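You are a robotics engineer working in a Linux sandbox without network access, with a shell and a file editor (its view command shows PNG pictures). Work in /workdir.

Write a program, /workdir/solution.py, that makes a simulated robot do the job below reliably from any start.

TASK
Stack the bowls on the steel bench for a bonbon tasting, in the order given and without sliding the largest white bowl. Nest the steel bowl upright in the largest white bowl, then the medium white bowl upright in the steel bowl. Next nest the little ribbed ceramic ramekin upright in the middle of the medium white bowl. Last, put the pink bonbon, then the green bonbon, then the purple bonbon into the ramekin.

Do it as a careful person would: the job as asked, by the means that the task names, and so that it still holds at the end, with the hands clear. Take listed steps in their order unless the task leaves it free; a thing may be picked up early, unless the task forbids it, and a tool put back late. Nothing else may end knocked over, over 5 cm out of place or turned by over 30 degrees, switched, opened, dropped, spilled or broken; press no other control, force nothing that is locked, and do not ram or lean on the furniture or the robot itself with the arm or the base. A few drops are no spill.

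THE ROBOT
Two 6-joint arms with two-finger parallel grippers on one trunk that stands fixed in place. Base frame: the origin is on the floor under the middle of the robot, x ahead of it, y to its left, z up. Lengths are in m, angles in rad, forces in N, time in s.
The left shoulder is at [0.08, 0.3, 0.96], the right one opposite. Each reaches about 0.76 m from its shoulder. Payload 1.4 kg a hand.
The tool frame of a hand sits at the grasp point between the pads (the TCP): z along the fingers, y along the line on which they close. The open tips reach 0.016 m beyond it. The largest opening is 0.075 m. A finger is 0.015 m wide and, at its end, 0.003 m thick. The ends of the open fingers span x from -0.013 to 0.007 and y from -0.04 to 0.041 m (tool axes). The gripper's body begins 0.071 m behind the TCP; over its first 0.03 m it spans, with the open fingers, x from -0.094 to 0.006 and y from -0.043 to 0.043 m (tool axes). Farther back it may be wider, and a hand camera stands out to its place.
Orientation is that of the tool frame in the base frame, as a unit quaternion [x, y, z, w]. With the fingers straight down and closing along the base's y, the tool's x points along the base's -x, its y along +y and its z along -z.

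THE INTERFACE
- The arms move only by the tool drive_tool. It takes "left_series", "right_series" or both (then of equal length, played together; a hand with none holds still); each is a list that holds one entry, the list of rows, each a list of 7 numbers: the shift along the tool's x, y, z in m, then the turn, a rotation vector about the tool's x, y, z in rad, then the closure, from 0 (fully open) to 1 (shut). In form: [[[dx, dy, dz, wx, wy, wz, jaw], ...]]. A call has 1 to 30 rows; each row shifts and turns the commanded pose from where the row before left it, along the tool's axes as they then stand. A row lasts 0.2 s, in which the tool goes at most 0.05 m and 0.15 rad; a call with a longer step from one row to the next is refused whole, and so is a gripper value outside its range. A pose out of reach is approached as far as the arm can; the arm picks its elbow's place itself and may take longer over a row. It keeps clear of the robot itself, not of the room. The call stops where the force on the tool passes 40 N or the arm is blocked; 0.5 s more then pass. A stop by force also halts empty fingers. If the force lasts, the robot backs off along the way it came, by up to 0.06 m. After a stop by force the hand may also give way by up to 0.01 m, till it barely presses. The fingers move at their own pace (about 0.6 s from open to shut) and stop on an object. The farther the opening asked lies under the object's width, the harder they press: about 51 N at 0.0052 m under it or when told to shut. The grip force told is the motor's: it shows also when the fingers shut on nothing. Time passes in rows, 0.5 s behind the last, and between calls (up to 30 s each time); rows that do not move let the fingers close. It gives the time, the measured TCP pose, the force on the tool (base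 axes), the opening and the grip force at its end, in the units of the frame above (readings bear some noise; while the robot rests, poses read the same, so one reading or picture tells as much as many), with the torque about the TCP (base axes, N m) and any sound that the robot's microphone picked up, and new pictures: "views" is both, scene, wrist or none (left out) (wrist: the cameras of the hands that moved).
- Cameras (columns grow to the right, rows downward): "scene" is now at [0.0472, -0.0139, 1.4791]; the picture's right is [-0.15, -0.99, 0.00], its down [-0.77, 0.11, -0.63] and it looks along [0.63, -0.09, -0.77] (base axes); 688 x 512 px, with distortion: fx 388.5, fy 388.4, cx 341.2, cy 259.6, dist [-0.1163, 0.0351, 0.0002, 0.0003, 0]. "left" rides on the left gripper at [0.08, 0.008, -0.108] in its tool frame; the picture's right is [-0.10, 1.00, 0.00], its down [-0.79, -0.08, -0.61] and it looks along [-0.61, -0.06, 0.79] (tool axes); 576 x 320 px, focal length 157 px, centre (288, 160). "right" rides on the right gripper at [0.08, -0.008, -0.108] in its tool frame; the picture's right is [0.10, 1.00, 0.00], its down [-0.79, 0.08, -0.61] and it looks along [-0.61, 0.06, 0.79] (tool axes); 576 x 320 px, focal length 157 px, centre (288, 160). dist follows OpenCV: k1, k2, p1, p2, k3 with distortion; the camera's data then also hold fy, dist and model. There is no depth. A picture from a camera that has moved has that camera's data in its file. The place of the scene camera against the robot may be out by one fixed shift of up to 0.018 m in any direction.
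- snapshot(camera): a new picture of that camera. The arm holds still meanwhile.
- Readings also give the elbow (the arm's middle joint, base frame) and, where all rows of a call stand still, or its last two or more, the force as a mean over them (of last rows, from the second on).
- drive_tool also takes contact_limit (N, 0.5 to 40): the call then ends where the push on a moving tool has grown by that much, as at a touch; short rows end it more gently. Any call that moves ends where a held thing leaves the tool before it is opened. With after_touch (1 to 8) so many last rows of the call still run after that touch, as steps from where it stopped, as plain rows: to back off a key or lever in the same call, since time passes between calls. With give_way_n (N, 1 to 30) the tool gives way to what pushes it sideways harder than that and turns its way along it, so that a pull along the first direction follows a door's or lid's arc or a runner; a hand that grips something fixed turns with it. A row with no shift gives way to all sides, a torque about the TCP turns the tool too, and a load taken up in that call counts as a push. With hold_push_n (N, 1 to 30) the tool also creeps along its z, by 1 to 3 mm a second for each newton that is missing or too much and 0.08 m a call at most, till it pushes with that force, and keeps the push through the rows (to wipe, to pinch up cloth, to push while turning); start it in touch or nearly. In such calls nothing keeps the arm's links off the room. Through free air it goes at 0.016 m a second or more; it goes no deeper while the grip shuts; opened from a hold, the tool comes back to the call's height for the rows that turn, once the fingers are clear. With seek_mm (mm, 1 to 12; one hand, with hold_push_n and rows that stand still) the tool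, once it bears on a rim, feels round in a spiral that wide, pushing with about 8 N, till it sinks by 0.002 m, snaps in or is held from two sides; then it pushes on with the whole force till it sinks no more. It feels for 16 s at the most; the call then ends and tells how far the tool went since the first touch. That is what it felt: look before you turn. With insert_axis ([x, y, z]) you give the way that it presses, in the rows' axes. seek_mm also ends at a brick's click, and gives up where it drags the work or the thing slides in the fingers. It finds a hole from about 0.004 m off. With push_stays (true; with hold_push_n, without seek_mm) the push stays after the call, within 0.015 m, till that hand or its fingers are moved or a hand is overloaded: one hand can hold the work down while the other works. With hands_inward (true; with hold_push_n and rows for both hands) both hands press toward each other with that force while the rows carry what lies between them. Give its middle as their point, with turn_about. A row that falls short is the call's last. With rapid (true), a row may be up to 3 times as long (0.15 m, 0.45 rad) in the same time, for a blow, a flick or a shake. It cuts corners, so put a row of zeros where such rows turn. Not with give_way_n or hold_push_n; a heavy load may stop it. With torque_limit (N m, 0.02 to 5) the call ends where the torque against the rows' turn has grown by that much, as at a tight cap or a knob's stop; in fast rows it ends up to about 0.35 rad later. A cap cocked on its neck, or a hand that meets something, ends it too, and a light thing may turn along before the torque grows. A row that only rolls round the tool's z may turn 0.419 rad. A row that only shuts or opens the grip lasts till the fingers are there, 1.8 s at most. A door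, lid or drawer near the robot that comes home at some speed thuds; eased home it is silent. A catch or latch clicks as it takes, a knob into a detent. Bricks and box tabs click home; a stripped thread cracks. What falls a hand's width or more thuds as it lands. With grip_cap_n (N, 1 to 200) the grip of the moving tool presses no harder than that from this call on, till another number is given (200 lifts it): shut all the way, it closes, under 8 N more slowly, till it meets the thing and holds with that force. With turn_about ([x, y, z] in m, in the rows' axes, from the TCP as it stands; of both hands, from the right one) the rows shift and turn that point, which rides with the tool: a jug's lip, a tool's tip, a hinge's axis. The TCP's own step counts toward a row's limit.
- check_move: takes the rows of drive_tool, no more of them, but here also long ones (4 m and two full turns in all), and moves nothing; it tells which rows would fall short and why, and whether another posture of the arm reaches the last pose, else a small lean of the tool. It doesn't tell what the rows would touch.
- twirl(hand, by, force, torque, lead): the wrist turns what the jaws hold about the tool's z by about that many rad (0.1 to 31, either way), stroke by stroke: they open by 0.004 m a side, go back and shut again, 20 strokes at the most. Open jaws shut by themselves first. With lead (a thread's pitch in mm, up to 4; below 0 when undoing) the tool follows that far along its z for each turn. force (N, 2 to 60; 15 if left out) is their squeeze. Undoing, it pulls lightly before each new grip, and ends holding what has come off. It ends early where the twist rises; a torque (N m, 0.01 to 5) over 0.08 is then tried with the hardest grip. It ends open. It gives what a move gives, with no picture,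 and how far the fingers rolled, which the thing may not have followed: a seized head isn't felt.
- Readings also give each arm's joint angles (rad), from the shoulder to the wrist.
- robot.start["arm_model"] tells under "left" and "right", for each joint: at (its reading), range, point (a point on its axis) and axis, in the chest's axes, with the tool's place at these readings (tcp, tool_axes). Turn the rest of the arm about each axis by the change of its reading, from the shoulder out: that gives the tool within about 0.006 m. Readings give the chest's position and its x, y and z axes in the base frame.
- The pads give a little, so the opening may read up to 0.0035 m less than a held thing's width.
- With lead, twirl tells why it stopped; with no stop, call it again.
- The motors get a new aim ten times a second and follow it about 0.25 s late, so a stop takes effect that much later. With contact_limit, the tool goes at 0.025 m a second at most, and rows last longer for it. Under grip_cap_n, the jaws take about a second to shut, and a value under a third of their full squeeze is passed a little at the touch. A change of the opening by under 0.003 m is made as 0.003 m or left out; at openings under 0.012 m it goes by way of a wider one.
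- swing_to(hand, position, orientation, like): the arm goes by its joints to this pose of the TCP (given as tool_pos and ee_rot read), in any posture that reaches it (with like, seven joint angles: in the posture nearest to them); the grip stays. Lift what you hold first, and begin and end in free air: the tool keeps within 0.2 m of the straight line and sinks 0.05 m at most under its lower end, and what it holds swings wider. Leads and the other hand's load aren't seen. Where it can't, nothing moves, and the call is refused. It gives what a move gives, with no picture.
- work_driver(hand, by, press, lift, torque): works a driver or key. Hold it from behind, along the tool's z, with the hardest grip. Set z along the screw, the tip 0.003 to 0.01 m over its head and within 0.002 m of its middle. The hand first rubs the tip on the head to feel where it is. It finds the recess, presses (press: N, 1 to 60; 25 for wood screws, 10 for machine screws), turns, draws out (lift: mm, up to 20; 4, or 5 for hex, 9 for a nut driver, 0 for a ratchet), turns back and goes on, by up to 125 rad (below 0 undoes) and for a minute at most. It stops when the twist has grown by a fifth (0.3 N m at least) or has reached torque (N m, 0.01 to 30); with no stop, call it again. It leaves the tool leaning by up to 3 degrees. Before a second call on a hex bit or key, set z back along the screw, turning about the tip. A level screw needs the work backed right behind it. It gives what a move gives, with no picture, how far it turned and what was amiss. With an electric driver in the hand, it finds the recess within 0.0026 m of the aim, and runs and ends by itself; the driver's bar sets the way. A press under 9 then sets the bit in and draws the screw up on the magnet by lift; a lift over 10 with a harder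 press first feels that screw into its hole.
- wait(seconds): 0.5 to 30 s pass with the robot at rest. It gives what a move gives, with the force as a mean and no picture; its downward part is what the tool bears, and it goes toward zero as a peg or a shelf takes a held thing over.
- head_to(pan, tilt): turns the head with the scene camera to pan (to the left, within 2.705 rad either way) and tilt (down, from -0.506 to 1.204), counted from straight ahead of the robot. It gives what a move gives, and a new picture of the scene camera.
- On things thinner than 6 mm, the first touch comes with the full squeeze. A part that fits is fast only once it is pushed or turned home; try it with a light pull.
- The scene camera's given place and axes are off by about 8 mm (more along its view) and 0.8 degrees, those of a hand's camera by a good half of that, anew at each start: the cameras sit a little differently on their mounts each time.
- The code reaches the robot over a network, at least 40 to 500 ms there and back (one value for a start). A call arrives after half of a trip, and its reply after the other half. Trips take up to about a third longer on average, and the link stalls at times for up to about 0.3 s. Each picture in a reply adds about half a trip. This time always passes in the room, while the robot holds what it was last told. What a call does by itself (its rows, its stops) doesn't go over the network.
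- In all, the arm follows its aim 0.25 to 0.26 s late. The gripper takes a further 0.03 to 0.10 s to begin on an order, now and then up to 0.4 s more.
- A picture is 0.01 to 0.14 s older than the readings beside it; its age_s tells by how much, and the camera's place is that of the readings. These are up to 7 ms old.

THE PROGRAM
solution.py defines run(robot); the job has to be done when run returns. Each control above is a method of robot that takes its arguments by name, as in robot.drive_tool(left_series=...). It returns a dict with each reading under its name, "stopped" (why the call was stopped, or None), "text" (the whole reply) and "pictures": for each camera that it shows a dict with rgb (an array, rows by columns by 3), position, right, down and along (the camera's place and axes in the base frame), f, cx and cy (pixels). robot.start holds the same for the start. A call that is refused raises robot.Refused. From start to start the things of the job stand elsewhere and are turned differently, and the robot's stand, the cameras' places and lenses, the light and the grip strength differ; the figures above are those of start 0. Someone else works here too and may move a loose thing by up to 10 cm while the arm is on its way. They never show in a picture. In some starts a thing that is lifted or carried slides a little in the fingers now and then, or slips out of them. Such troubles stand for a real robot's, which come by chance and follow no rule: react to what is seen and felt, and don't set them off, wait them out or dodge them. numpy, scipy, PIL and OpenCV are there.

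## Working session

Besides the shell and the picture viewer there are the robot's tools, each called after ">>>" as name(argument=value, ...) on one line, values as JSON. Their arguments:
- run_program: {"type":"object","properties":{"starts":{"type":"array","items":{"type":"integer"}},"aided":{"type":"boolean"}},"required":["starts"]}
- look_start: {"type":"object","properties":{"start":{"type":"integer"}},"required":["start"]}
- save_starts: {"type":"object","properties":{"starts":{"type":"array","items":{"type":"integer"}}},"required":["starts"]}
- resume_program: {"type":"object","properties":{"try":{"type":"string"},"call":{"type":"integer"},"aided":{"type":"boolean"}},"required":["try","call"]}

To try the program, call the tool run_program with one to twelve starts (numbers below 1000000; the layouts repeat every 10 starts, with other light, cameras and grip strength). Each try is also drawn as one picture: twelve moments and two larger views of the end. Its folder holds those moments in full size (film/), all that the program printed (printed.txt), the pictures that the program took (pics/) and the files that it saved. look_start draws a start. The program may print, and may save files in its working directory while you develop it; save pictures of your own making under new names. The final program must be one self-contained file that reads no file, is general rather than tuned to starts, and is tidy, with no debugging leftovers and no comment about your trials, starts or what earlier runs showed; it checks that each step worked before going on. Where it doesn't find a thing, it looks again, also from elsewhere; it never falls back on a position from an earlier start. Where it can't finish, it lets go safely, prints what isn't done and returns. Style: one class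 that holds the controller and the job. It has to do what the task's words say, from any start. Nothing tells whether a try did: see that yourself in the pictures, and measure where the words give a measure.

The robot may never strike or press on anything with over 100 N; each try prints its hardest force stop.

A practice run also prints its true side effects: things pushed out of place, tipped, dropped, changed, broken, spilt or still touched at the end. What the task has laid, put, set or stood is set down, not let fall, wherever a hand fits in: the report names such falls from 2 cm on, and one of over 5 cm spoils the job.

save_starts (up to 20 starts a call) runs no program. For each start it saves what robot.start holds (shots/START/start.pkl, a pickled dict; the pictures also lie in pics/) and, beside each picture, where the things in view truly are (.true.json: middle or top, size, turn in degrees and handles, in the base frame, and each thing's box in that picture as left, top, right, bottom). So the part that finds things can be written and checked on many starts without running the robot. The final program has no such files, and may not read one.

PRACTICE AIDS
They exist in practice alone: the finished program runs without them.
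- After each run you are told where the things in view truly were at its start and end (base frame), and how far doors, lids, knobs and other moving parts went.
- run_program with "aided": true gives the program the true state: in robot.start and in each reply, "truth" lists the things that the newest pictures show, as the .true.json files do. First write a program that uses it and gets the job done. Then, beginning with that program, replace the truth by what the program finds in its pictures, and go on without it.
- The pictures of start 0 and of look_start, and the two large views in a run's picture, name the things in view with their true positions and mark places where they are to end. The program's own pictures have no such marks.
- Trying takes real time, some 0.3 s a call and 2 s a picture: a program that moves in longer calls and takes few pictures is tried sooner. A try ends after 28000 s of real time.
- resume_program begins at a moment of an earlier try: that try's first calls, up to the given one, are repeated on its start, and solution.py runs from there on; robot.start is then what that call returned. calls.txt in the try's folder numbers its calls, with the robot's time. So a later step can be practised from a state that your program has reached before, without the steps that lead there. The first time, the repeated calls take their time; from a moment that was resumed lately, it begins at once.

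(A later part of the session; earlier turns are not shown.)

```bash
cd /workdir/dev; cat src/c_act.py | head -420
```

```text
    def snapshot(self, camera):
        picture = self.robot.snapshot(camera=camera)['pictures'][camera]
        if camera in SIDE:
            return make_view(camera + ' camera', picture)
        self.frames[camera].before = camera_pose(picture)
        return make_view(camera, picture)

    def turn_head(self, pan):
        """Turns the head; most of the scene camera's error goes along with it."""
        if pan != self.head:
            self.head = pan
            self.robot.head_to(pan=pan, tilt=0.75)
            self.read(self.robot.wait(seconds=0.5))
            self.doubt('scene', 0.002, 0.002)

    def scan(self, pan):
        self.turn_head(pan)
        view = self.snapshot('scene')
        self.find_missing([view], self.find_on_bench)
        self.find_strays(view)
        self.turn_head(0)

    def peer(self, hand, pose, find):
        """Searches from this pose of a hand, if the hands are empty."""
        if not any(map(self.held, SIDE)):
            self.travel(hand, pose)
            self.find_missing([self.snapshot('scene'), self.snapshot(hand)], find)
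            self.park(hand)

    def survey(self):
        """Looks for all that is not known: straight ahead, down into the bowls with a hand rolled so that its camera
        sees steeply, with the head turned, and with each hand's camera along the bench."""
        self.scan(0)
        if self.missing(self.handled) and LARGE in self.frames:
            above = self.place_of(LARGE) + 0.19 * Z
            hand = min(SIDE, key=lambda hand: span(hand, above))
            pose = pointing(above - 0.02 * outward(hand, above), heading(hand, above), 0.6)
            self.peer(hand, pose @ rigid(SIDE[hand] * np.pi / 2 * Z), self.find_in_bowls)
        for pan in 0.4, -0.4:
            if self.missing():
                self.scan(pan)
        for hand, side in SIDE.items():
            if self.missing():
                self.peer(hand, pointing([0.52, 0.3 * side, 1.1], -0.5 * side, 0.7), self.find_on_bench)
        for name in self.missing(self.laid) if RAMEKIN in self.frames else ():
            print(f'The {name} is not seen; it was let go in the {RAMEKIN} and shows nowhere else.')
            self.nest(name, RAMEKIN, -0.022 * X, 0.004)

    def look(self, hand, needed):
        """Updates all from the scene camera and this hand's camera, and checks that the needed thing is in its place.
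        Another thing that is not seen on the bench is sought there, and else taken to be hidden."""
        views = [self.snapshot('scene'), self.snapshot(hand)]
        verdicts = self.update(views, [hand] * (not self.arms[hand].calibrated))
        if needed and (verdicts[needed].gone or not verdicts[needed].cameras and not any(map(self.held, SIDE))):
            self.forget(needed)
            raise RuntimeError(f'The {needed} is not seen where it was expected.')
        for name in self.contents(None):
            if verdicts[name].gone:
                frame, before = self.frames.pop(name), (self.state.copy(), self.covariance.copy())
                self.find_on_bench(views[:1], name)
                if name not in self.frames:
                    self.frames[name], (self.state, self.covariance) = frame, before
        return verdicts

    # Moving.

    def joints_for(self, hand, poses):
        """The joint readings at which the hand truly has these poses."""
        error = self.state[self.slot[hand]]
        return arm_joints(hand, poses @ inverse(rigid(error[:3], error[3:]))) - self.state[self.slot[hand + ' joints']]

    def slack(self, hand, poses):
        """How far the joints stay from the ends of their ranges."""
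        q = self.joints_for(hand, poses)
        return np.minimum(q - LIMITS[:, 0], LIMITS[:, 1] - q).min(-1)

    def in_hand(self, hand):
        """The pose of what a hand holds, in the hand's axes."""
        return inverse(self.pose(hand)) @ self.pose(self.held(hand))

    def leaned(self, hand, pose):
        """The pose, with the hand leaned out no more than it takes to reach it; what it holds keeps its place."""
        held = self.held(hand)
        pivot = pose @ self.in_hand(hand) @ rigid(shift=SHAPES[held].height / 2 * Z) if held else pose
        turns = along(np.cross(outward(hand, pose[:3, 3]), Z), np.radians(np.arange(0, 45, 0.5)))
        options = turned(pose, turns, pivot[:3, 3])
        return options[np.argmax(np.minimum(self.slack(hand, options), 0))]

    def swing(self, hand, q):
        """Sends the arm to these joint angles outright, after which its commanded pose is known."""
        pose = self.arms[hand].command = arm_frames(hand, q)[-1]
        self.read(self.robot.swing_to(hand=hand, position=pose[:3, 3].tolist(), like=np.insert(q, 2, 0).tolist(),
                                      orientation=Rotation.from_matrix(pose[:3, :3]).as_quat().tolist()))

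    def send(self, hand, poses, **options):
        """Leads the commanded pose through these poses, one row each."""
        arm, rows = self.arms[hand], []
        for pose in poses:
            for part in between(arm.command, pose, 0.045):
                turn, shift = difference(arm.command, part)
                rows.append([*shift.tolist(), *turn.tolist(), arm.closure])
                arm.command = part
        for first in range(0, len(rows), 30):
            reply = self.robot.drive_tool(views='none', **{hand + '_series': [rows[first:first + 30]]}, **options)
            self.read(reply)
            trouble = reply['stopped'] or next((key for key in reply if 'out of reach' in key), None)
            if trouble:
                self.swing(hand, np.clip(arm.q + arm.bias, *LIMITS.T))
                raise RuntimeError(f'The {hand} arm stopped: {trouble}')

    def drive(self, hand, goals, pace):
        """Moves through these joint readings. The command leads each moving joint by its dead band, and every joint
        by its bias, which is learnt from where the joints come to rest."""
        arm = self.arms[hand]
        start, sense, commands = arm.q, np.zeros(6), []
        for goal in goals:
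            turn, shift = difference(arm_frames(hand, start)[-1], arm_frames(hand, goal)[-1])
            length = max(np.linalg.norm(shift), np.linalg.norm(turn) / 4, np.abs(goal - start).max() / 6)
            sense = np.where(np.abs(goal - start) > 0.0015, np.sign(goal - start), sense)
            commands += list(np.linspace(start, goal, int(length / pace) + 2)[1:] + arm.bias + DEAD_BAND * sense)
            start = goal
        arm.parked = False
        self.send(hand, arm_frames(hand, np.array(commands + commands[-1:]))[-1])
        arm.bias = np.clip(arm.bias + 0.5 * (goals[-1] - arm.q), -MOST_BIAS, MOST_BIAS)

    def follow(self, hand, poses, pace, corrections):
        """Takes the hand through these true poses, then corrects what is left of the error. The shoulder has the
        widest dead band, so the elbow and the wrist make up for its small errors."""
        arm = self.arms[hand]
        goals = [np.clip(self.joints_for(hand, self.leaned(hand, pose)), *LIMITS.T) for pose in poses]
        self.drive(hand, goals, pace)
        for _ in range(corrections):
            turn, shift = difference(*arm_frames(hand, np.array([arm.q, goals[-1]]))[-1])
            if np.linalg.norm(shift) < 0.0015 and np.linalg.norm(turn) < 0.018:
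                break
            self.drive(hand, [goals[-1] + np.clip((arm.q - goals[-1])[1], -0.005, 0.005) * STRETCH], pace)

    def move(self, hand, pose, corrections, pace=0.01):
        self.follow(hand, between(self.pose(hand), pose), pace, corrections)

    def travel(self, hand, goal, come_down=True):
        """Goes up, across and down to the goal, clear of all that is or may be on the bench. An empty hand stays
        high; a load is carried low and rises only where something is in its way."""
        start, body, held = self.pose(hand), hand_points(hand, self.arms[hand].opening), self.held(hand)
        relief = np.maximum(self.relief(0.012), BENCH + max([0] + [SHAPES[name].height for name in self.missing()]))
        path = np.array([start, *between(start, goal, 0.02)])
        if held:
            body = np.vstack([body, apply(self.in_hand(hand), skin(SHAPES[held]))])
        else:
            path[:, 2, 3] = path[:, 2, 3].max()
        apart = np.linalg.norm(path[:, None, :2, 3] - path[:, :2, 3], axis=-1)
        for _ in range(3):
            rise = clearing_rise(np.array([self.leaned(hand, pose) for pose in path]), body, relief) + 0.013
            path[:, 2, 3] += np.maximum((rise - (CLIMB if held else 0) * apart).max(1), 0)
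        down = between(path[-1], goal) if come_down else []
        self.follow(hand, [*between(start, path[0]), *path[1:], *down], 0.025, 0)

    def set_jaws(self, hand, opening, **options):
        arm = self.arms[hand]
        arm.closure = float(np.clip(1 - opening / WIDEST, 0, 1))
        reply = self.robot.drive_tool(views='none', **{hand + '_series': [[[0] * 6 + [arm.closure]]]}, **options)
        self.read(reply)
        if reply['stopped']:
            arm.command = arm_frames(hand, arm.q)[-1]

    def ease(self, hand, bias):
        """Lets the arm rest where it is, without pressing."""
        arm = self.arms[hand]
        arm.bias = bias
        self.send(hand, [arm_frames(hand, arm.q + bias)[-1]] * 2)

    def touch_down(self, hand, pose):
        """Lowers the fingertips on to the bench at this pose and leaves them pressing lightly, straight down."""
        arm = self.arms[hand]
        self.move(hand, raised(pose, 0.006), 2)
        bias = arm.bias
        self.move(hand, raised(pose, -0.005), 0)
        self.ease(hand, bias - self.sag(hand, CORNER, 1.3))
        arm.bias = bias

    def let_go(self, hand, opening):
        """Opens the fingers. With half the bias for the load, the joints' friction holds the hand still both before
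        and after."""
        self.ease(hand, self.arms[hand].bias / 2)
        self.set_jaws(hand, opening)
        self.arms[hand].bias = np.zeros(6)

    def park(self, hand):
        if not self.arms[hand].parked:
            self.travel(hand, parking_pose(hand))
            self.arms[hand].parked = True

    def clear_view(self):
        """Brings both hands from in front of the bench to the sides."""
        up = [[0, 0, -0.04, 0, 0, 0, 0]] * 2
        self.read(self.robot.drive_tool(left_series=[up], right_series=[up], views='none'))
        for hand, arm in self.arms.items():
            self.swing(hand, arm_joints(hand, parking_pose(hand)))
            arm.parked = True

    def calibrate(self, hand):
        """Finds where a hand and its camera truly are by a look at the bowls and at its own fingers."""
        self.park(OTHER[hand])
        self.set_jaws(hand, WIDEST)
        for distance, height in (0.2, 0.18), (0.26, 0.16), (0.15, 0.21):
            foot = self.place_of(LARGE)
            self.travel(hand, pointing(foot - distance * outward(hand, foot) + height * Z, heading(hand, foot), 0.6))
            if hand + ' camera' in self.look(hand, LARGE)[LARGE].cameras:
                self.arms[hand].calibrated = True
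                return
        raise RuntimeError(f"The {hand} hand's camera does not find the {LARGE}.")

    # Planning.

    def relief(self, margin):
        """A height map of the bench in cells of a mm, with all things that are in no hand widened by the margin."""
        heights = np.zeros(MAP_SIZE, np.float32)
        things = [(SHAPES[name], self.pose(name)) for name in self.known() if not self.carried(name)]
        for thing, pose in things + [(SHAPES[PINK], rigid(shift=place)) for place in self.strays]:
            top = top_heights(thing, margin)
            dx, dy = np.mgrid[-len(top):len(top) + 1, -len(top):len(top) + 1]
            own = top[np.minimum(np.rint(np.hypot(dx, dy)).astype(int), len(top) - 1)]
            own += pose[2, 3] - BENCH + (pose[2, 0] * dx + pose[2, 1] * dy) * MM
            row, column = cell(apply(pose, Z[None] * thing.height)[0])
            cells = np.clip(row + dx, 0, MAP_SIZE[0] - 1), np.clip(column + dy, 0, MAP_SIZE[1] - 1)
            heights[cells] = np.maximum(heights[cells], own)
        return heights + BENCH

    def strain(self, hand, poses):
        """A cost for poses near the arm's limits or with the wrist in the scene camera's way."""
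        slack = self.slack(hand, poses)
        eye, tips, wrist = self.place_of('scene'), poses[..., :3, 3], apply(poses, -TCP[None])[..., 0, :]
        aside = np.linalg.norm(np.cross(wrist - eye, unit(tips - eye)), axis=-1)
        return np.where(slack > 0, 0.15 / (np.abs(slack) + 0.1), np.inf) + np.maximum(1 - aside / 0.12, 0)

    def rate_takes(self, hand, pose, grips, gape):
        """For each grip its best heading on the thing at this pose: the costs and the grips so turned."""
        options = rigid(along(Z, circle(72))) @ grips[:, None]
        poses = pose @ options
        cost = self.strain(hand, poses)
        able, body = np.isfinite(cost), hand_points(hand, gape)
        tight, loose = (np.maximum(clearing_rise(poses[able], body, self.relief(margin)), 0) for margin in MARGINS)
        cost[able] += np.where(tight > 0.004, np.inf, tight / MM) + np.minimum(loose / 0.01, 3)
        best = np.arange(len(grips)), cost.argmin(1)
        return cost[best], options[best]

    def slots(self, name, target):
        """Offsets from the seat at which a thing may be set down, with their costs. A bowl may go a little aside to
        leave the outer finger more room. The bonbons lie side by side, the first two at the ramekin's far side."""
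        if not isinstance(target, str):
            return ZERO[None], np.zeros(1)
        if name in BOWLS:
            return np.vstack([ZERO, ring(SHAPES[name].play, 0, circle(8))]), np.r_[0, [0.5] * 8]
        seat, offsets = self.seat(target), np.mgrid[-7:8, -7:8, :1].reshape(3, -1).T * 0.003
        offsets = offsets[np.linalg.norm(offsets, axis=1) < 0.023]
        cost = np.zeros(len(offsets))
        for other in set(self.contents(target)) - {name}:
            cost += np.maximum(0.034 - np.linalg.norm((seat + offsets - self.place_of(other))[:, :2], axis=1), 0) / 0.0015
        if name != BONBONS[-1]:
            away = outward(min(SIDE, key=lambda hand: span(hand, seat)), seat)
            cost += np.hypot(offsets @ away - 0.015, np.abs(offsets @ np.cross(Z, away)) - 0.017) / 0.002
        best = np.argsort(cost)[:30]
        return offsets[best], cost[best] - cost.min()

    def rate_lays(self, hand, name, target, grips):
        """For each grip the best way to set the thing down: the costs and its poses at release, seen from the seat."""
        thing, seat = SHAPES[name], self.seat(target)
        offsets, offset_cost = self.slots(name, target)
        tilts = np.radians([-16, -8, 0, 3, 6, 10, 16, 24] if name in BOWLS else [-10, 0, 7, 14, 21, 28, 35, 42])
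        drop = thing.foot * np.abs(np.sin(tilts))
        releases = rigid(along(np.cross(outward(hand, seat), Z), tilts), offsets[:, None] + along(Z, drop))
        releases = releases[:, :, None] @ rigid(along(Z, circle(60)))
        base_cost = offset_cost[:, None, None] + np.abs(tilts[:, None]) * (12 if name in BOWLS else 4)
        base_cost, drop = (np.broadcast_to(part, releases.shape[:3]).ravel() for part in (base_cost, drop[:, None]))
        releases = releases.reshape(-1, 4, 4)
        tight, loose = (self.relief(margin) for margin in MARGINS)
        costs, best = np.full(len(grips), np.inf), np.zeros_like(grips)
        for i, grip in enumerate(grips):
            body = hand_points(hand, thing.pinch + RELEASE)
            if name in BONBONS:
                body = np.vstack([body, apply(inverse(grip), skin(thing) * [0.8, 0.8, 1])])
            poses = rigid(shift=seat) @ releases @ grip
            able = np.flatnonzero(self.slack(hand, poses) > 0)
            if len(able):
                rise = np.maximum(clearing_rise(poses[able], body, tight), 0)
                poses = raised(poses[able], rise)
                fall = rise + drop[able]
                cost = base_cost[able] + (fall / 0.008) ** 2 + (np.maximum(fall - 0.018, 0) / 0.005) ** 2
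                cost += self.strain(hand, poses)
                cost += np.clip(clearing_rise(poses, body, loose) / 0.008, 0, 2)
                cost[fall > (0.02 if name in BOWLS and isinstance(target, str) else 0.04)] = np.inf
                choice = cost.argmin()
                costs[i], best[i] = cost[choice], raised(releases[able[choice]], rise[choice])
        return costs, best

    def free_spot(self, name, hands):
        """A free place on the bench, among the places where things have stood, that these hands reach best."""
        grid = np.stack(np.meshgrid(np.arange(0.4, 0.8, 0.01), np.arange(-0.6, 0.6, 0.01), [BENCH]), -1).reshape(-1, 3)
        bench = cv2.convexHull(np.array(self.footprints, np.float32)[:, :2].copy())
        room = np.array([cv2.pointPolygonTest(bench, tuple(point[:2]), True) for point in grid]) - SHAPES[name].foot
        gap = self.gap_around(grid, name)
        for place in self.strays:
            gap = np.minimum(gap, np.linalg.norm(grid - place, axis=1) - SHAPES[name].radius - 0.015)
        cost = np.maximum(np.max([span(hand, grid) for hand in hands], axis=0), 0.56)
        cost += 2 * np.maximum(0.045 - gap, 0) + np.maximum(0.03 - room, 0) / 2
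        cost += 100 * (np.maximum(0.012 - gap, 0) + np.maximum(0.005 - room, 0))
        return grid[cost.argmin()]

    def plan(self, name):
        """The hand, the grip, the opening and the goal for the next move of a thing. Where the hand that can take it
        reaches the target badly, the goal is a spot on the bench from which the other hand takes it on."""
        thing, target, spot = SHAPES[name], STEPS[name], self.free_spot(name, SIDE)
        grips, lean = grips_on(thing)
        direct = {hand: lean + self.rate_lays(hand, name, target, grips)[0] for hand in SIDE}
        ways = [(direct[hand], hand, target) for hand in SIDE]
        for hand in SIDE if name not in self.passed_on and self.gap_around(spot, name) > 0.01 else ():
            onward = self.rate_takes(OTHER[hand], rigid(shift=spot), grips, thing.gapes[0])[0] + direct[OTHER[hand]]
            ways.append((lean + self.rate_lays(hand, name, spot, grips)[0] + onward.min() + DETOUR, hand, spot))
        plans = []
        for extra, gape in zip((0, 3), thing.gapes):
            takes = {hand: self.rate_takes(hand, self.pose(name), grips, gape) for hand in SIDE}
            for cost, hand, goal in ways:
                cost = cost + takes[hand][0] + extra
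                plans.append((cost.min(), hand, takes[hand][1][cost.argmin()], gape, goal))
        cost, *best = min(plans, key=lambda plan: plan[0])
        if not np.isfinite(cost):
            self.forget(name)
            raise RuntimeError(f'No grip reaches the {name}.')
        return best

    # The job.

    def holds(self, hand):
        """Whether the fingers press on something other than each other; a faint reading is taken once more."""
        arm = self.arms[hand]
        if arm.squeeze < 0.45:
            self.read(self.robot.wait(seconds=0.5))
        return arm.squeeze >= 0.45 and arm.opening > 0.0011

    def check_grip(self, hand):
        if not self.holds(hand):
            raise RuntimeError(f'The {hand} hand does not hold the {self.held(hand)}.')

    def sag(self, hand, point, weight):
        """The bias of the joints that bears this weight at a point in the hand's axes."""
        slope = derivative(lambda q: apply(arm_frames(hand, q)[-1], point[None])[..., 0, 2], self.arms[hand].q)[1]
        return SOFTNESS * slope * weight

    def close_in(self, hand, name, grip):
        """Brings the open fingers around a thing, looking again on the way. A bonbon between the fingers lies in
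        their shadow, so there it need not be seen."""
        self.travel(hand, backed_off(self.pose(name) @ grip, 0.07))
        self.look(hand, name)
        self.move(hand, backed_off(self.pose(name) @ grip, 0.03), 1, 0.015)
        self.look(hand, name)
        for _ in range(3):
            if name in BOWLS:
                self.move(hand, self.pose(name) @ grip, 3)
                self.look(hand, name)
            else:
                self.touch_down(hand, self.pose(name) @ grip)
                self.update([self.snapshot('scene'), self.snapshot(hand)])
            miss = self.place_of(hand) - (self.pose(name) @ grip)[:3, 3]
            if np.linalg.norm(miss * [1, 1, 1 if name in BOWLS else 0.4]) < 0.0025:
                break
        if np.linalg.norm(miss) > 0.008:
            raise RuntimeError(f'The {hand} hand does not get down to the {name}.')

    def pinch(self, hand, narrowest):
        """Closes on a bonbon anew and a little farther each time, until the grip is firm. At a touch the fingers may
        go 3 mm past their aim, so the aim stays close to the width last felt. Where they drag on the bench, the arm
        eases off."""
        arm, opening = self.arms[hand], 0.031
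        while opening > narrowest:
            self.set_jaws(hand, opening, grip_cap_n=2)
            width = arm.opening + arm.squeeze / PAD_STIFFNESS
            if arm.opening > opening + 0.0015:
                self.ease(hand, arm.bias)
            elif arm.squeeze > 2.2:
                return True
            opening = min(opening - 0.0003, width - 0.0014)
            self.set_jaws(hand, opening + 0.006)
        return False

    def clamp(self, hand, width):
        """Shuts on a bowl's wall."""
        self.set_jaws(hand, 0)
        return self.holds(hand) and self.arms[hand].opening < width + 0.004

    def take(self, hand, name, grip, gape):
        """Picks a thing up, and checks that it has come along. After each miss a bonbon is aimed at differently, and
        a narrower grip will do, for it may lie on its side."""
        arm, thing, misses = self.arms[hand], SHAPES[name], self.misses[name]
        if name in BONBONS:
            grip = rigid(shift=AIMS[misses % len(AIMS)] * unit(grip[:3, 2] * [1, 1, 0])) @ grip
        self.set_jaws(hand, gape, grip_cap_n=200)
        self.close_in(hand, name, grip)
        self.misses[name] += 1
        narrowest = max(thing.narrowest - 0.002 * max(misses - 1, 0), 0.0145)
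        if not (self.clamp(hand, thing.pinch) if name in BOWLS else self.pinch(hand, narrowest)):
            self.let_go(hand, gape)
            self.doubt(name, 0, np.array([0.005, 0.005, 0]))
            raise RuntimeError(f'The {hand} hand has no good grip on the {name}.')
        self.handled.add(name)
        self.laid.discard(name)
        aside = difference(self.pose(name) @ grip, self.pose(hand))[1] * Y
        self.attach(name, hand, np.eye(4), rigid(shift=aside) @ inverse(self.pose(hand)) @ self.pose(name))
        self.doubt(name, 0.05 * (name in BOWLS), 0.003)
        arm.bias = arm.bias + self.sag(hand, self.in_hand(hand)[:3, 3], thing.weight)
        self.move(hand, raised(self.pose(hand), 0.025 if name in BOWLS else 0.018), 1)
        self.check_grip(hand)
        self.look(hand, None)
        self.misses[name] = misses

    def release_pose(self, hand, target):
        """The pose, seen from the seat, at which to let go of the thing as it is held; None if there is none."""
        cost, releases = self.rate_lays(hand, self.held(hand), target, inverse(self.in_hand(hand))[None])
        return releases[0] if np.isfinite(cost[0]) else None

    def lay(self, hand, target):
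```

```bash
cd /workdir/dev; sed -n '420,530p' src/c_act.py; cat src/d_dev.py
```

```text
    def lay(self, hand, target):
        """Sets the thing in the hand down in a bowl or on the bench, draws back, and checks that it is there."""
        arm, name = self.arms[hand], self.held(hand)

        def goal(height):
            self.check_grip(hand)
            if release is None:
                raise RuntimeError(f'The {name} cannot be set down there as it is held.')
            return raised(rigid(shift=self.seat(target)) @ release @ inverse(self.in_hand(hand)), height)

        release = self.release_pose(hand, target)
        self.travel(hand, goal(0), come_down=False)
        for most in 1, 0.04, 0.014:
            height = min(most, self.pose(hand)[2, 3] - goal(0)[2, 3])
            if most < 1:
                self.move(hand, goal(height), 2)
            self.look(hand, target if isinstance(target, str) else None)
            if most > 0.02:
                release = self.release_pose(hand, target)
                self.move(hand, goal(height), 1)
        self.move(hand, goal(0.0015), 2, 0.005)
        self.let_go(hand, max(SHAPES[name].pinch, arm.opening) + RELEASE)
        if isinstance(target, str):
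            self.nest(name, target, self.place_of(name) - self.place_of(target), 0.004)
            self.laid |= {name} & set(BONBONS)
        else:
            self.stand(name, self.place_of(name), 0.005)
        self.move(hand, backed_off(self.pose(hand), 0.06 if name in BOWLS else 0.09), 0)
        self.look(hand, name)

    def is_done(self, name):
        """Whether a thing is in its bowl and, if it is a bowl that is still empty, upright and in the middle."""
        if name not in self.contents(STEPS[name]):
            return False
        offset = np.linalg.norm((self.place_of(name) - self.place_of(STEPS[name]))[:2])
        return name in BONBONS or bool(self.contents(name)) or offset < 0.013 and self.pose(name)[2, 2] > np.cos(0.16)

    def steps_left(self):
        return [name for name in STEPS if not self.is_done(name)]

    def put_down(self, hand):
        self.lay(hand, self.free_spot(self.held(hand), [hand]))

    def advance(self, name):
        """Moves a thing once: into its bowl, or to where the other hand can go on with it. A thing that is still in
        a hand goes on to its bowl if it can, and else back on the bench."""
        target = STEPS[name]
        for hand in filter(self.held, SIDE):
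            direct = self.held(hand) == name and target in self.frames and self.release_pose(hand, target) is not None
            return self.lay(hand, target) if direct else self.put_down(hand)
        if self.missing([name, target]):
            raise RuntimeError(f"Not found: {', '.join(self.missing([name, target]))}.")
        hand, grip, gape, goal = self.plan(name)
        while not self.arms[hand].calibrated:
            self.calibrate(hand)
            hand, grip, gape, goal = self.plan(name)
        self.park(OTHER[hand])
        self.take(hand, name, grip, gape)
        self.lay(hand, goal)
        if goal is not target:
            self.passed_on.add(name)

    def withdraw(self):
        """Opens, draws back and parks each hand that does not hold a thing; what a hand has lost is forgotten."""
        for hand, arm in self.arms.items():
            if self.held(hand) and not self.holds(hand):
                self.forget(self.held(hand))
            if not arm.parked and not self.held(hand):
                self.let_go(hand, arm.opening + RELEASE)
                self.move(hand, backed_off(self.pose(hand), 0.04), 0)
                self.park(hand)

    def attempt(self, action):
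        """Runs an action and tells whether it went through."""
        try:
            action()
        except (RuntimeError, self.robot.Refused) as setback:
            print(setback)
            return False
        return True

    def go_on(self):
        """Looks the bench over with the hands clear, then works through the steps that are left."""
        self.withdraw()
        self.survey()
        self.checked = not self.steps_left()
        while self.steps_left() and self.tries[self.steps_left()[0]] < TRIES:
            name = self.steps_left()[0]
            self.tries[name] += 3 if self.missing([name, STEPS[name]]) else 1
            self.advance(name)

    def let_all_go(self):
        self.withdraw()
        for hand in filter(self.held, SIDE):
            self.put_down(hand)
        self.withdraw()

    def work(self):
        self.attempt(self.clear_view)
        for _ in range(30):
            if self.attempt(self.go_on) and (self.checked or self.steps_left()):
                break
        for _ in range(4):
            if self.attempt(self.let_all_go):
                break
        for name in self.steps_left():
            print(f'Not done: the {name} is not in the {STEPS[name]}.')


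def run(robot):
    BowlStacker(robot).work()

# ---- development logging ----
import pickle, time, traceback
np.set_printoptions(precision=1, suppress=True, linewidth=220, floatmode='fixed')
_make_view = make_view
_print = print
def note(*a):
    with open('dev.txt', 'a') as f: _print(*a, file=f)
print = note
def make_view(camera, picture):
    v = _make_view(camera, picture); v.picture = picture; return v
def tname(o):
    n = o['name']
    if n == 'mixing bowl': return LARGE if max(o['size']) > .19 else STEEL
    if o['centre'][0] > .78 and 'bonbon' in n: return None
    return {'weighing bowl': MEDIUM, 'ramekin': RAMEKIN, 'heart bonbon': PINK, 'pointed bonbon': GREEN, 'domed bonbon': PURPLE}.get(n)
class Proxy:
    def __init__(s, robot):
        s.r = robot; s.start = robot.start; s.Refused = robot.Refused; s.log = []; s.truth = {}; s.last = robot.start
    def __getattr__(s, name):
        def call(**kw):
            r = getattr(s.r, name)(**kw)
            s.log.append((name, kw, {k: v for k, v in r.items() if k != 'pictures'}))
            if 'time' in r and 'left_tool_pos' in r: s.last = r
            if r.get('truth'): s.truth.update({tname(o): o for o in r['truth']})
            if r.get('stopped') or any('sound' in k or 'heard' in k for k in r): print('   !!', len(s.log), name, r.get('stopped'), {k: v for k, v in r.items() if 'sound' in k or 'heard' in k})
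            return r
        return call
class Dev(BowlStacker):
    nfit = 0; tag = ''; quiet = False
    def pinch(s, hand, narrowest):
        s.quiet = True
        try: r = super().pinch(hand, narrowest)
        finally: s.quiet = False
        s.say(f'    PINCHED {r} {s.arms[hand].opening * 1e3:.1f} F {s.arms[hand].squeeze}'); return r
    def say(s, *a): note(f'[{len(s.robot.log):3d} {s.robot.last["time"]:5.0f}s]', *a)
    def marks(s, pairs, state):
        r = super().marks(pairs, state); s.sups = getattr(s, 'sups', []) + [{(m.name, m.view.camera): m.support for m in r}]; return r
    def peer(s, hand, pose, find):
        s.say('PEER', find.__name__[5:], hand); return super().peer(hand, pose, find)
    def go_on(s):
        s.say('GO ON'); return super().go_on()
    def update(s, views, hands=()):
        d = {k: v for k, v in s.__dict__.items() if k != 'robot'}; names = s.known() + list(hands)
        pickle.dump((d, [(v.camera, v.picture) for v in views], names, s.robot.truth, s.tag), open(f'fit{s.nfit:03d}.pkl', 'wb'))
        s.sups = []; r = super().update(views, hands)
        out = ''
        for n in names:
            a = [next((f'{u[n, v.camera] * 100:.0f}' + ('' if u is s.sups[-1] else 'x') for u in s.sups[::-1] if (n, v.camera) in u), '-') for v in views]
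            if set(a) != {'-'}: out += f' {n[:3]} ' + '/'.join(a) + (' GONE' if n in r and r[n].gone else '')
        T = s.robot.truth
        if LARGE in T and LARGE in s.frames:
            mid = lambda n: apply(s.pose(n), Z[None] * SHAPES[n].height / 2)[0]
            off = mid(LARGE) - T[LARGE]['centre']
            if s.tag in T and s.tag in s.frames:
                out += f' | {s.tag[:3]} err {(mid(s.tag) - T[s.tag]["centre"] - off) * 1e3} tilt {np.degrees(np.arccos(min(s.pose(s.tag)[2, 2], 1))):.0f}/{T[s.tag].get("tilt")} rel {(np.array(T[s.tag]["centre"]) - T[LARGE]["centre"]) * 1e3} lar {np.array(T[LARGE]["centre"][:2]) * 1e3}'
        s.say(f'  fit{s.nfit}' + out); s.nfit += 1
        return r
    def follow(s, hand, poses, pace, corrections):
        n = len(s.robot.log); super().follow(hand, poses, pace, corrections)
        want = s.leaned(hand, poses[-1]); got = s.pose(hand)
        s.say(f'    move {hand[0]} to {want[:3, 3] * 1e3} miss {(got[:3, 3] - want[:3, 3]) * 1e3} {np.degrees(np.linalg.norm(difference(want, got)[0])):.1f}deg lean {np.degrees(np.linalg.norm(difference(want, poses[-1])[0])):.0f} calls {len(s.robot.log) - n} bias {(s.arms[hand].bias * 1e3).round().astype(int)}')
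    def set_jaws(s, hand, opening, **o):
        p = s.place_of(hand); super().set_jaws(hand, opening, **o)
        if s.quiet and s.arms[hand].squeeze < 0.9: return
        s.say(f'    jaws {hand[0]} {opening * 1e3:.1f} -> {s.arms[hand].opening * 1e3:.1f} F {s.robot.last[hand + "_gripper_force"]} moved {(s.place_of(hand) - p) * 1e3}')
    def ease(s, hand, bias):
        p = s.place_of(hand); super().ease(hand, bias); s.say(f'    ease, moved {(s.place_of(hand) - p) * 1e3} bias {bias * 1e3}')
    def close_in(s, hand, name, grip):
        super().close_in(hand, name, grip); a = unit(grip[:3, 2] * [1, 1, 0]); m = s.place_of(hand) - (s.pose(name) @ grip)[:3, 3]
        s.say(f'    CLOSED IN along {m @ a * 1e3:.1f} side {m @ np.cross(Z, a) * 1e3:.1f} up {m[2] * 1e3:.1f}')
    def let_go(s, hand, opening):
        p = s.place_of(hand); super().let_go(hand, opening); s.say(f'    let go, moved {(s.place_of(hand) - p) * 1e3}')
    def take(s, hand, name, grip, gape):
        s.tag = name; s.say('TAKE', hand, name, 'pitch %.0f' % np.degrees(np.arccos(-grip[2, 2])), 'gape', gape); return super().take(hand, name, grip, gape)
    def lay(s, hand, target):
        s.tag = s.held(hand); s.say('LAY', hand, s.tag, target if isinstance(target, str) else target * 1e3); return super().lay(hand, target)
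    def rate_lays(s, hand, name, target, grips):
        r = super().rate_lays(hand, name, target, grips)
        if len(grips) == 1: s.say(f'  release cost {r[0][0]:.1f} at {r[1][0][:3, 3] * 1e3} tilt {np.degrees(np.arccos(min(r[1][0][2, 2], 1))):.0f}')
        return r
def run(robot):
    p = Proxy(robot); b = Dev(p); t0 = time.time()
    try: b.work()
    except Exception: print(traceback.format_exc()); _print(traceback.format_exc()[-400:])
    print('real', round(time.time() - t0), 'cpu', round(time.process_time()), 'robot', round(p.last['time']))
    pickle.dump(p.log, open('log.pkl', 'wb'))
```

```bash
cd /workdir/dev; cat src/b_see.py
```

```text
class BowlStacker:
    """Holds what is known of the robot and the bench, drives the arms and does the job.

    A step that does not go as planned raises RuntimeError; the job then looks anew and goes on from what it finds.
    """

    def __init__(self, robot):
        self.robot = robot
        names = ['scene', *SHAPES] + [hand + part for hand in SIDE for part in ('', ' joints', ' camera')]
        self.slot = {name: slice(6 * i, 6 * i + 6) for i, name in enumerate(names)}
        self.state = np.zeros(6 * len(names))
        self.covariance = np.zeros((len(self.state),) * 2)
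        self.frames, self.strays, self.footprints = {}, [], []
        self.handled, self.passed_on, self.laid = set(), set(), set()
        self.head, self.tries, self.misses, self.checked = None, Counter(), Counter(), False
        self.arms = {hand: SimpleNamespace(q=None, command=None, bias=np.zeros(6), closure=0.0, opening=WIDEST,
                                           squeeze=0, parked=False, calibrated=False) for hand in SIDE}
        self.read(robot.start)
        self.attach('scene', None, camera_pose(robot.start['pictures']['scene']))
        self.doubt('scene', 0.009, 0.009)
        for hand in SIDE:
            tool = arm_frames(hand, self.arms[hand].q)[-1]
            self.attach(hand + ' camera', hand, inverse(tool) @ camera_pose(robot.start['pictures'][hand]))
            self.doubt(hand + ' camera', 0.005, 0.003)
            self.doubt_arm(hand)

    # What is known: each frame hangs on a parent, with a small correction that is part of the filter's state.

    def attach(self, name, parent, before, after=rigid()):
        self.frames[name] = SimpleNamespace(parent=parent, before=before, after=after)
        slot = self.slot[name]
        self.state[slot] = self.covariance[slot] = self.covariance[:, slot] = 0

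    def doubt(self, name, turn, shift):
        """Adds this much uncertainty to a frame."""
        slot = self.slot[name]
        self.covariance[slot, slot] += np.diag(np.r_[turn * np.ones(3), shift * np.ones(3)] ** 2)

    def doubt_arm(self, hand):
        """The joints may be off by some degrees, but so that the TCP is off by millimetres only."""
        self.doubt(hand + ' joints', 0.04, 0.04)
        self.doubt(hand, 0.015, 0.01)
        q = arm_joints(hand, pointing([0.55, 0.2 * SIDE[hand], 1.0], 0, 0.8))
        slope = derivative(lambda state: self.hand_pose(hand, q, state)[..., :3, 3], self.state)[1]
        self.covariance = self.solve(slope / 0.01, np.zeros(3))[1]

    def hand_pose(self, hand, q, state):
        error = state[..., self.slot[hand]]
        return arm_frames(hand, q + state[..., self.slot[hand + ' joints']])[-1] @ rigid(error[..., :3], error[..., 3:])

    def pose(self, name, state=None):
        """The true pose of a hand, a camera or a thing (at the middle of its foot)."""
        state = self.state if state is None else state
        if name is None:
            return np.eye(4)
        if name in SIDE:
            return self.hand_pose(name, self.arms[name].q, state)
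        frame, error = self.frames[name], state[..., self.slot[name]]
        return self.pose(frame.parent, state) @ frame.before @ rigid(error[..., :3], error[..., 3:]) @ frame.after

    def place_of(self, name):
        return self.pose(name)[:3, 3]

    def known(self, names=SHAPES):
        return [name for name in names if name in self.frames]

    def missing(self, names=SHAPES):
        return [name for name in names if name not in self.frames]

    def contents(self, parent):
        """The things in a bowl or a hand, or with None those on the bench."""
        return [name for name in self.known() if self.frames[name].parent == parent]

    def held(self, hand):
        return next(iter(self.contents(hand)), None)

    def carried(self, name):
        return name in SIDE or name is not None and self.carried(self.frames[name].parent)

    def forget(self, name):
        for other in self.contents(name):
            self.forget(other)
        self.frames.pop(name, None)

    def stand(self, name, place, spread=0.01):
        """Notes that a thing stands on the bench."""
        self.attach(name, None, rigid(shift=[*place[:2], BENCH]))
        self.doubt(name, 0.002, np.array([spread, spread, 0.0003]))

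    def nest(self, name, bowl, offset, spread):
        """Notes that a thing lies in a bowl, about this far from its middle; a bowl may tilt about its rim's middle."""
        up = SHAPES[name].height * Z
        top = rigid(shift=self.seat(bowl) + offset * [1, 1, 0] + up)
        self.attach(name, bowl, inverse(self.pose(bowl)) @ top, rigid(shift=-up))
        self.doubt(name, 15 * spread * (name in BOWLS), np.array([spread, spread, 0.4 * spread]))

    def seat(self, target):
        """Where a thing's foot comes to rest: the target is a bowl or a spot on the bench."""
        return self.place_of(target) + SHAPES[target].floor * Z if isinstance(target, str) else target

    def root(self):
        values, vectors = np.linalg.eigh(self.covariance)
        return vectors * np.sqrt(np.maximum(values, 0))

    def solve(self, slope, misfit):
        """The state and its covariance after measurements of unit variance."""
        root = self.root()
        scaled = slope @ root
        gain = root @ np.linalg.inv(np.eye(len(root)) + scaled.T @ scaled)
        return self.state + gain @ (scaled.T @ misfit), gain @ root.T

    def read(self, reply):
        """Takes in the readings; the arms' errors drift as they move."""
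        for hand, arm in self.arms.items():
            tool = rigid(Rotation.from_quat(reply[hand + '_ee_rot']).as_rotvec(), reply[hand + '_tool_pos'])
            q = arm_joints(hand, tool)
            if arm.q is not None:
                drift = np.minimum(0.3 * np.abs(q - arm.q), 0.002) + 0.012 * np.abs(q - arm.q)
                self.doubt(hand + ' joints', drift[:3], drift[3:])
                self.doubt(hand, 0.3 * drift.max(), 0.1 * drift.max())
            arm.q, arm.opening, arm.squeeze = q, reply[hand + '_opening'], reply[hand + '_gripper_force']

    # Fitting what is known to the pictures.

    def project(self, view, name, points, state):
        return to_pixels(view, apply(inverse(self.pose(view.camera, state)) @ self.pose(name, state), points))

    def point_at(self, view, pixel, height):
        """Where the ray through a pixel comes down to this height."""
        camera = self.pose(view.camera)
        ray = camera[:3, :3] @ to_ray(view, pixel)
        return camera[:3, 3] + ray * (height - camera[2, 3]) / min(ray[2], -1e-6)

    def robot_balls(self, state):
        """Centres and radii of balls that cover the arms."""
        balls = []
        for hand, arm in self.arms.items():
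            shoulder, elbow, wrist, _, _ = arm_frames(hand, arm.q + state[self.slot[hand + ' joints']])
            tool, fingers = self.pose(hand, state), finger_points(arm.opening)
            plate = [(x, y, z) for x in np.linspace(-0.085, -0.01, 5) for y in (-0.04, 0, 0.04) for z in (-0.07, -0.09)]
            parts = ((shoulder, np.linspace(ZERO, UPPER_ARM * Z, 8), 0.055),
                     (elbow, np.linspace(ZERO, [-0.058, 0, 0.014], 3), 0.068),
                     (elbow, np.linspace([-0.058, 0, 0.014], FOREARM * Z, 10), 0.052),
                     (wrist, np.linspace([0, 0, WRIST], [-0.075, 0, WRIST], 4), 0.045),
                     (tool, np.linspace([-0.044, 0, -0.11], -TCP, 4), 0.036),
                     (tool, np.array(plate), 0.02),
                     (tool, fingers, 0.003 - 0.08 * fingers[:, 2]),
                     (tool, camera_stalk(hand), np.r_[[0.009] * 10, 0.022]))
            balls += [np.c_[apply(frame, centres), radius * np.ones(len(centres))] for frame, centres, radius in parts]
        return np.vstack(balls)

    def behind_bowls(self, view, name, points, state):
        """Which of these points a bowl other than the named one hides."""
        eye, hidden = self.pose(view.camera, state)[:3, 3], np.zeros(len(points), bool)
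        for bowl in set(self.known(BOWLS)) - {name}:
            into_bowl = inverse(self.pose(bowl, state))
            hidden |= behind_wall(SHAPES[bowl], apply(into_bowl, points), apply(into_bowl, eye[None])[0])
        return hidden

    def in_sight(self, view, name, points, state, balls):
        """Which of a frame's points lie within the picture, with no bowl and no part of the robot in front."""
        camera, points = self.pose(view.camera, state), apply(self.pose(name, state), points)
        eye, local = camera[:3, 3], apply(inverse(camera), points)
        pixels = to_pixels(view, local)
        seen = (local[:, 2] > 0.02) & (pixels > 4).all(1) & (pixels < view.size - 5).all(1)
        seen &= ~self.behind_bowls(view, name, points, state)
        if name not in SIDE:
            balls = balls[np.linalg.norm(balls[:, :3] - eye, axis=1) > 0.04]
            centres = balls[:, :3] - eye
            depth = unit(points - eye) @ centres.T
            covered = ((centres ** 2).sum(1) - depth ** 2 < balls[:, 3] ** 2) & (depth > 0)
            seen &= ~(covered & (depth < np.linalg.norm(points - eye, axis=1)[:, None] + 0.004)).any(1)
        return seen

    def contours(self, pairs, state):
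        """The stretches of outline that should show in each view, of bowls and of a hand's own fingers."""
        found, balls = [], self.robot_balls(state)
        for view, name in pairs:
            if name in BOWLS:
                eye = (inverse(self.pose(name, state)) @ self.pose(view.camera, state))[:3, 3]
                points, tangents = outline(SHAPES[name], eye, max(4 * np.linalg.norm(eye) / view.focal[0], 0.003))
            elif view.camera == name + ' camera':
                edges = [edge + Y * self.arms[name].opening / 2 for edge in FINGER_EDGES]
                points, tangents = sample(edges + [edge * [1, -1, 1] for edge in edges], 0.003)
            else:
                continue
            seen = self.in_sight(view, name, points, state, balls)
            if seen.sum() >= 11:
                points, tangents = points[seen], tangents[seen]
                pixels, ahead = (self.project(view, name, at, state) for at in (points, points + tangents * MM))
                found.append(SimpleNamespace(view=view, name=name, share=seen.mean(), points=points, pixels=pixels,
                                             normals=unit(ahead - pixels)[:, ::-1] * [1, -1]))
        return found

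    def normal_slope(self, contour, state):
        """How a contour's pixels move along their normals as the state changes."""
        slope = derivative(partial(self.project, contour.view, contour.name, contour.points), state)[1]
        return np.einsum('nc,nck->nk', contour.normals, slope)

    def patches_in(self, bowl, view, name):
        """The patches of a bonbon's colour that show within a bowl's rim."""
        foot, thing = self.place_of(bowl), SHAPES[bowl]
        return [blob for blob in view.blobs[name] if blob.area > 20 and thing.radius - thing.wall
                > np.linalg.norm((self.point_at(view, blob.middle, foot[2] + thing.height) - foot)[:2])]

    def sightings(self, pairs, state):
        """For each bonbon that should show, how far off the patch of its colour lies, if there is one nearby."""
        found, balls = [], self.robot_balls(state)
        for view, name in pairs:
            if name not in BONBONS:
                continue
            points = skin(SHAPES[name])
            seen = self.in_sight(view, name, points, state, balls)
            if seen.mean() < 0.25:
                continue
            pixels, slope = derivative(partial(self.project, view, name, points), state)
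            (middle, area), whole = patch(pixels[seen]), patch(pixels)[1]
            if area < max(0.35 * whole, 25):
                continue
            sighting = SimpleNamespace(view=view, name=name, share=seen.mean() ** 2, slope=slope[seen].mean(0),
                                       misfit=None)
            for blob in sorted(view.blobs[name], key=lambda blob: blob.area):
                if 0.45 * area < blob.area < 1.7 * whole and np.linalg.norm(blob.middle - middle) < 2 + whole ** 0.5:
                    sighting.misfit = blob.middle - middle
                    sighting.noise = 0.4 + whole ** 0.5 * (0.03 + 0.25 * (1 - min(area, blob.area) / whole))
            found.append(sighting)
        return found

    def search(self, pairs):
        """The likely state whose outlines lie best on the pictures' edges, found by annealed sampling."""
        contours, root = self.contours(pairs, self.state), self.root()
        if not contours:
            return self.state
        slope = np.vstack([self.normal_slope(contour, self.state) for contour in contours]) @ root
        _, pixels, directions = np.linalg.svd(slope / 10, full_matrices=False)
        directions, pixels = directions[pixels > 0.7], pixels[pixels > 0.7]
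        if not len(pixels):
            return self.state
        random = np.random.default_rng(0)
        draws = random.normal(size=(3000 if pixels[0] > 6 else 600, len(pixels))) * 1.2
        draws[0] = 0
        for blur in np.geomspace(np.clip(pixels[0] / 3, 2, 6), 1.2, 12 if pixels[0] > 6 else 6):
            states = self.state + draws @ directions @ root.T
            score = -0.5 * (draws ** 2).sum(1)
            for contour in contours:
                at = self.project(contour.view, contour.name, contour.points[::2], states)
                gap = edge_distance(contour.view, at, contour.normals[::2])
                score += (1 / (1 + (gap / blur) ** 2)).sum(1)
            best = draws[np.argsort(-score)[:40]]
            jitter = np.minimum(blur / pixels, 0.6) * random.uniform(0.2, 1.5, (800, 1))
            draws = np.vstack([best, np.repeat(best, 20, axis=0) + random.normal(size=jitter.shape) * jitter])
        return self.state + best[0] @ directions @ root.T

    def refine(self, pairs, state):
        """Pulls the outlines onto the nearest edges and the bonbons onto their patches: the state and its covariance."""
        for reach in 4, 3, 2.5, 2.5:
            slopes, misfits = [np.zeros((1, len(state)))], [np.zeros(1)]
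            for contour in self.contours(pairs, state):
                offset, clarity = nearest_edges(contour.view, contour.pixels, contour.normals, reach)
                weight = np.sqrt(clarity / (1 + (3 * offset / reach) ** 2) / (1 + len(offset) / 25)) / 0.5
                slopes.append(self.normal_slope(contour, state) * weight[:, None])
                misfits.append(offset * weight)
            sightings = [sighting for sighting in self.sightings(pairs, state) if sighting.misfit is not None]
            slopes += [sighting.slope / sighting.noise for sighting in sightings]
            misfits += [sighting.misfit / sighting.noise for sighting in sightings]
            slope = np.vstack(slopes)
            state, covariance = self.solve(slope, np.concatenate(misfits) + slope @ (state - self.state))
        return state, covariance

    def marks(self, pairs, state):
        """For each thing in each view: the share of it that is in sight, the part of that which the picture bears
        out, and how far that is beyond chance."""
        contours = self.contours(pairs, state)
        for mark in contours:
            mark.support = (edge_distance(mark.view, mark.pixels, mark.normals) < 1.2).mean()
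            mark.weight = (mark.support - 0.3) * len(mark.pixels) ** 0.5
        sightings = self.sightings(pairs, state)
        for mark in sightings:
            mark.support = float(mark.misfit is not None and np.linalg.norm(mark.misfit) < 3 * mark.noise)
            mark.weight = 3 * mark.support
        return contours + sightings

    def fit(self, views, names):
        """Updates the state from the things that are about where they were expected. Gives for each thing the
        cameras that saw it, how well it fits, whether a camera missed it, and whether it is clearly not there."""
        pairs, absent = [(view, name) for view in views for name in names], set()
        while True:
            state, covariance = self.refine(pairs, self.search(pairs))
            marks = self.marks(pairs, state)
            worst = min(marks, key=lambda mark: mark.support, default=None)
            if worst is None or worst.support >= 0.45:
                break
            pairs = [(view, name) for view, name in pairs if view is not worst.view or name != worst.name]
            if worst.support < 0.35 and worst.share > 0.5:
                absent.add(worst.name)
        self.state, self.covariance = state, covariance
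        verdicts = {}
        for name in self.known(names):
            own, parent = [mark for mark in marks if mark.name == name and mark.weight > 1.4], self.frames[name].parent
            cameras = {mark.view.camera for mark in own}
            if name in BONBONS and parent in BOWLS:
                cameras |= {view.camera for view in views if self.patches_in(parent, view, name)}
            verdicts[name] = SimpleNamespace(cameras=cameras, missed=name in absent, gone=name in absent and not cameras,
                                             support=max([mark.support for mark in own], default=0),
                                             weight=sum(mark.weight for mark in own))
        return verdicts

    def update(self, views, hands=()):
        """Fits all that is known to the views. A bowl in a bowl or a hand may have shifted there and gets a wider
        search if it fits badly."""
        for name in self.known():
            held = self.frames[name].parent in SIDE
            self.doubt(name, 0.015 * (held and name in BOWLS), 0.0015 if held else np.array([0.0005, 0.0005, 0]))
        verdicts = self.fit(views, self.known() + list(hands))
        for name in self.known(BOWLS):
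            parent = self.frames[name].parent
            if parent in BOWLS and verdicts[name].gone or parent in SIDE and verdicts[name].support < 0.7:
                before = self.state.copy(), self.covariance.copy()
                self.doubt(name, 0.15, 0.008)
                wider = self.fit(views, self.known())
                if wider[name].weight > verdicts[name].weight + 0.8:
                    verdicts = wider
                else:
                    self.state, self.covariance = before
        return verdicts

    def forget_gone(self, verdicts, names):
        for name in names:
            if name in self.frames and verdicts[name].gone and not self.carried(name):
                self.forget(name)

    # Finding things.

    def gap_around(self, points, name):
        """How far a thing that stood at these points would be from the other things on the bench."""
        gaps = [np.linalg.norm(points[..., :2] - self.place_of(other)[:2], axis=-1) - SHAPES[other].radius
                for other in self.contents(None) if other != name]
        return np.min(gaps + [np.ones(points.shape[:-1])], axis=0) - SHAPES[name].radius

    def try_bowl(self, views, name, guesses):
        """Keeps the guess at which a bowl's whole outline fits best, if it fits well."""
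        pairs, results = [(view, name) for view in views], []
        for guess in guesses:
            guess()
            state, covariance = self.refine(pairs, self.search(pairs))
            weight = sum(mark.weight for mark in self.marks(pairs, state) if mark.support > 0.55)
            results.append((weight, self.frames.pop(name), state, covariance))
        best = max(results, key=lambda result: result[0], default=[0])
        if best[0] > 2.3 * len(views):
            _, self.frames[name], self.state, self.covariance = best

    def likely_places(self, view, name):
        """The free places on the bench at which a bowl's rim would lie best on the picture's edges."""
        thing = SHAPES[name]
        grid = np.stack(np.meshgrid(np.arange(0.4, 0.85, 0.004), np.arange(-0.8, 0.8, 0.004), [BENCH]), -1)[:, :, 0]
        free = within_reach(grid, BOWL_REACH) & (self.gap_around(grid, name) > -0.035)
        rims = grid[free][:, None] + ring(thing.radius - thing.wall / 2, thing.height, circle(40))
        pixels = to_pixels(view, apply(inverse(self.pose(view.camera)), rims))
        normals = (np.roll(pixels, 1, axis=1) - np.roll(pixels, -1, axis=1))[..., ::-1] * [1, -1]
        score = np.zeros(free.shape)
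        score[free] = (1 / (1 + (edge_distance(view, pixels, normals) / 1.5) ** 2)).mean(1)
        peaks = (score == maximum_filter(score, 7)) & free
        return grid[peaks][np.argsort(-score[peaks])[:4]]

    def small_on_bench(self, view, patches):
        """The places of those patches that can be a bonbon on the bench, by their size and by the bowls around."""
        for blob in patches:
            place = self.point_at(view, blob.middle, BENCH + 0.008)
            depth = apply(inverse(self.pose(view.camera)), place[None])[0, 2]
            width = np.sqrt(4 * blob.area / np.pi) * depth / view.focal[0]
            if within_reach(place, BONBON_REACH) and 0.018 < width < 0.042:
                if not self.behind_bowls(view, None, place[None] + 0.01 * Z, self.state)[0]:
                    yield place

    def find_on_bench(self, views, name):
        """Searches the last of these views for a bowl's outline or a bonbon's colour."""
        view = views[-1]
        if name in BOWLS:
            self.try_bowl([view], name, [partial(self.stand, name, place) for place in self.likely_places(view, name)])
        else:
            places = list(self.small_on_bench(view, view.blobs[name]))
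            if places:
                self.stand(name, min(places, key=lambda place: place[0]))

    def find_in_bowls(self, views, name):
        """Searches the larger bowls for a thing; the last of these views is from above."""
        view = views[-1]
        if name in BOWLS:
            nests = [bowl for bowl in self.known(BOWLS[:BOWLS.index(name)]) if not self.contents(bowl)]
            return self.try_bowl(views, name, [partial(self.nest, name, bowl, ZERO, 0.01) for bowl in nests])
        for bowl in self.known(BOWLS)[::-1]:
            patches, seat, around = self.patches_in(bowl, view, name), self.seat(bowl), SHAPES[bowl]
            if patches:
                offset = self.point_at(view, max(patches, key=lambda blob: blob.area).middle, seat[2] + 0.012) - seat
                room = around.radius - around.wall - SHAPES[name].radius
                return self.nest(name, bowl, offset * min(1, room / max(np.linalg.norm(offset[:2]), MM)), 0.005)

    def find_missing(self, views, find):
        """Searches for all that is not known. A find on the bench is dropped if another camera shows nothing there."""
        self.forget_gone(self.update(views), SHAPES)
        sought = self.missing()
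        for name in sought:
            find(views, name)
        verdicts = self.update(views) if self.known(sought) else {}
        self.forget_gone(verdicts, sought)
        for name in set(sought) & set(self.contents(None)):
            if verdicts[name].missed:
                self.forget(name)
            else:
                self.footprints += list(self.place_of(name) + ring(SHAPES[name].foot, 0, circle(12)))

    def find_strays(self, view):
        """Notes the other sweets that lie in the way."""
        for place in self.small_on_bench(view, blobs(view.hsv, *STRAY_HUE)):
            if self.gap_around(place, PURPLE) > -0.01:
                self.strays = [other for other in self.strays if np.linalg.norm(other - place) > 0.02] + [place]
```

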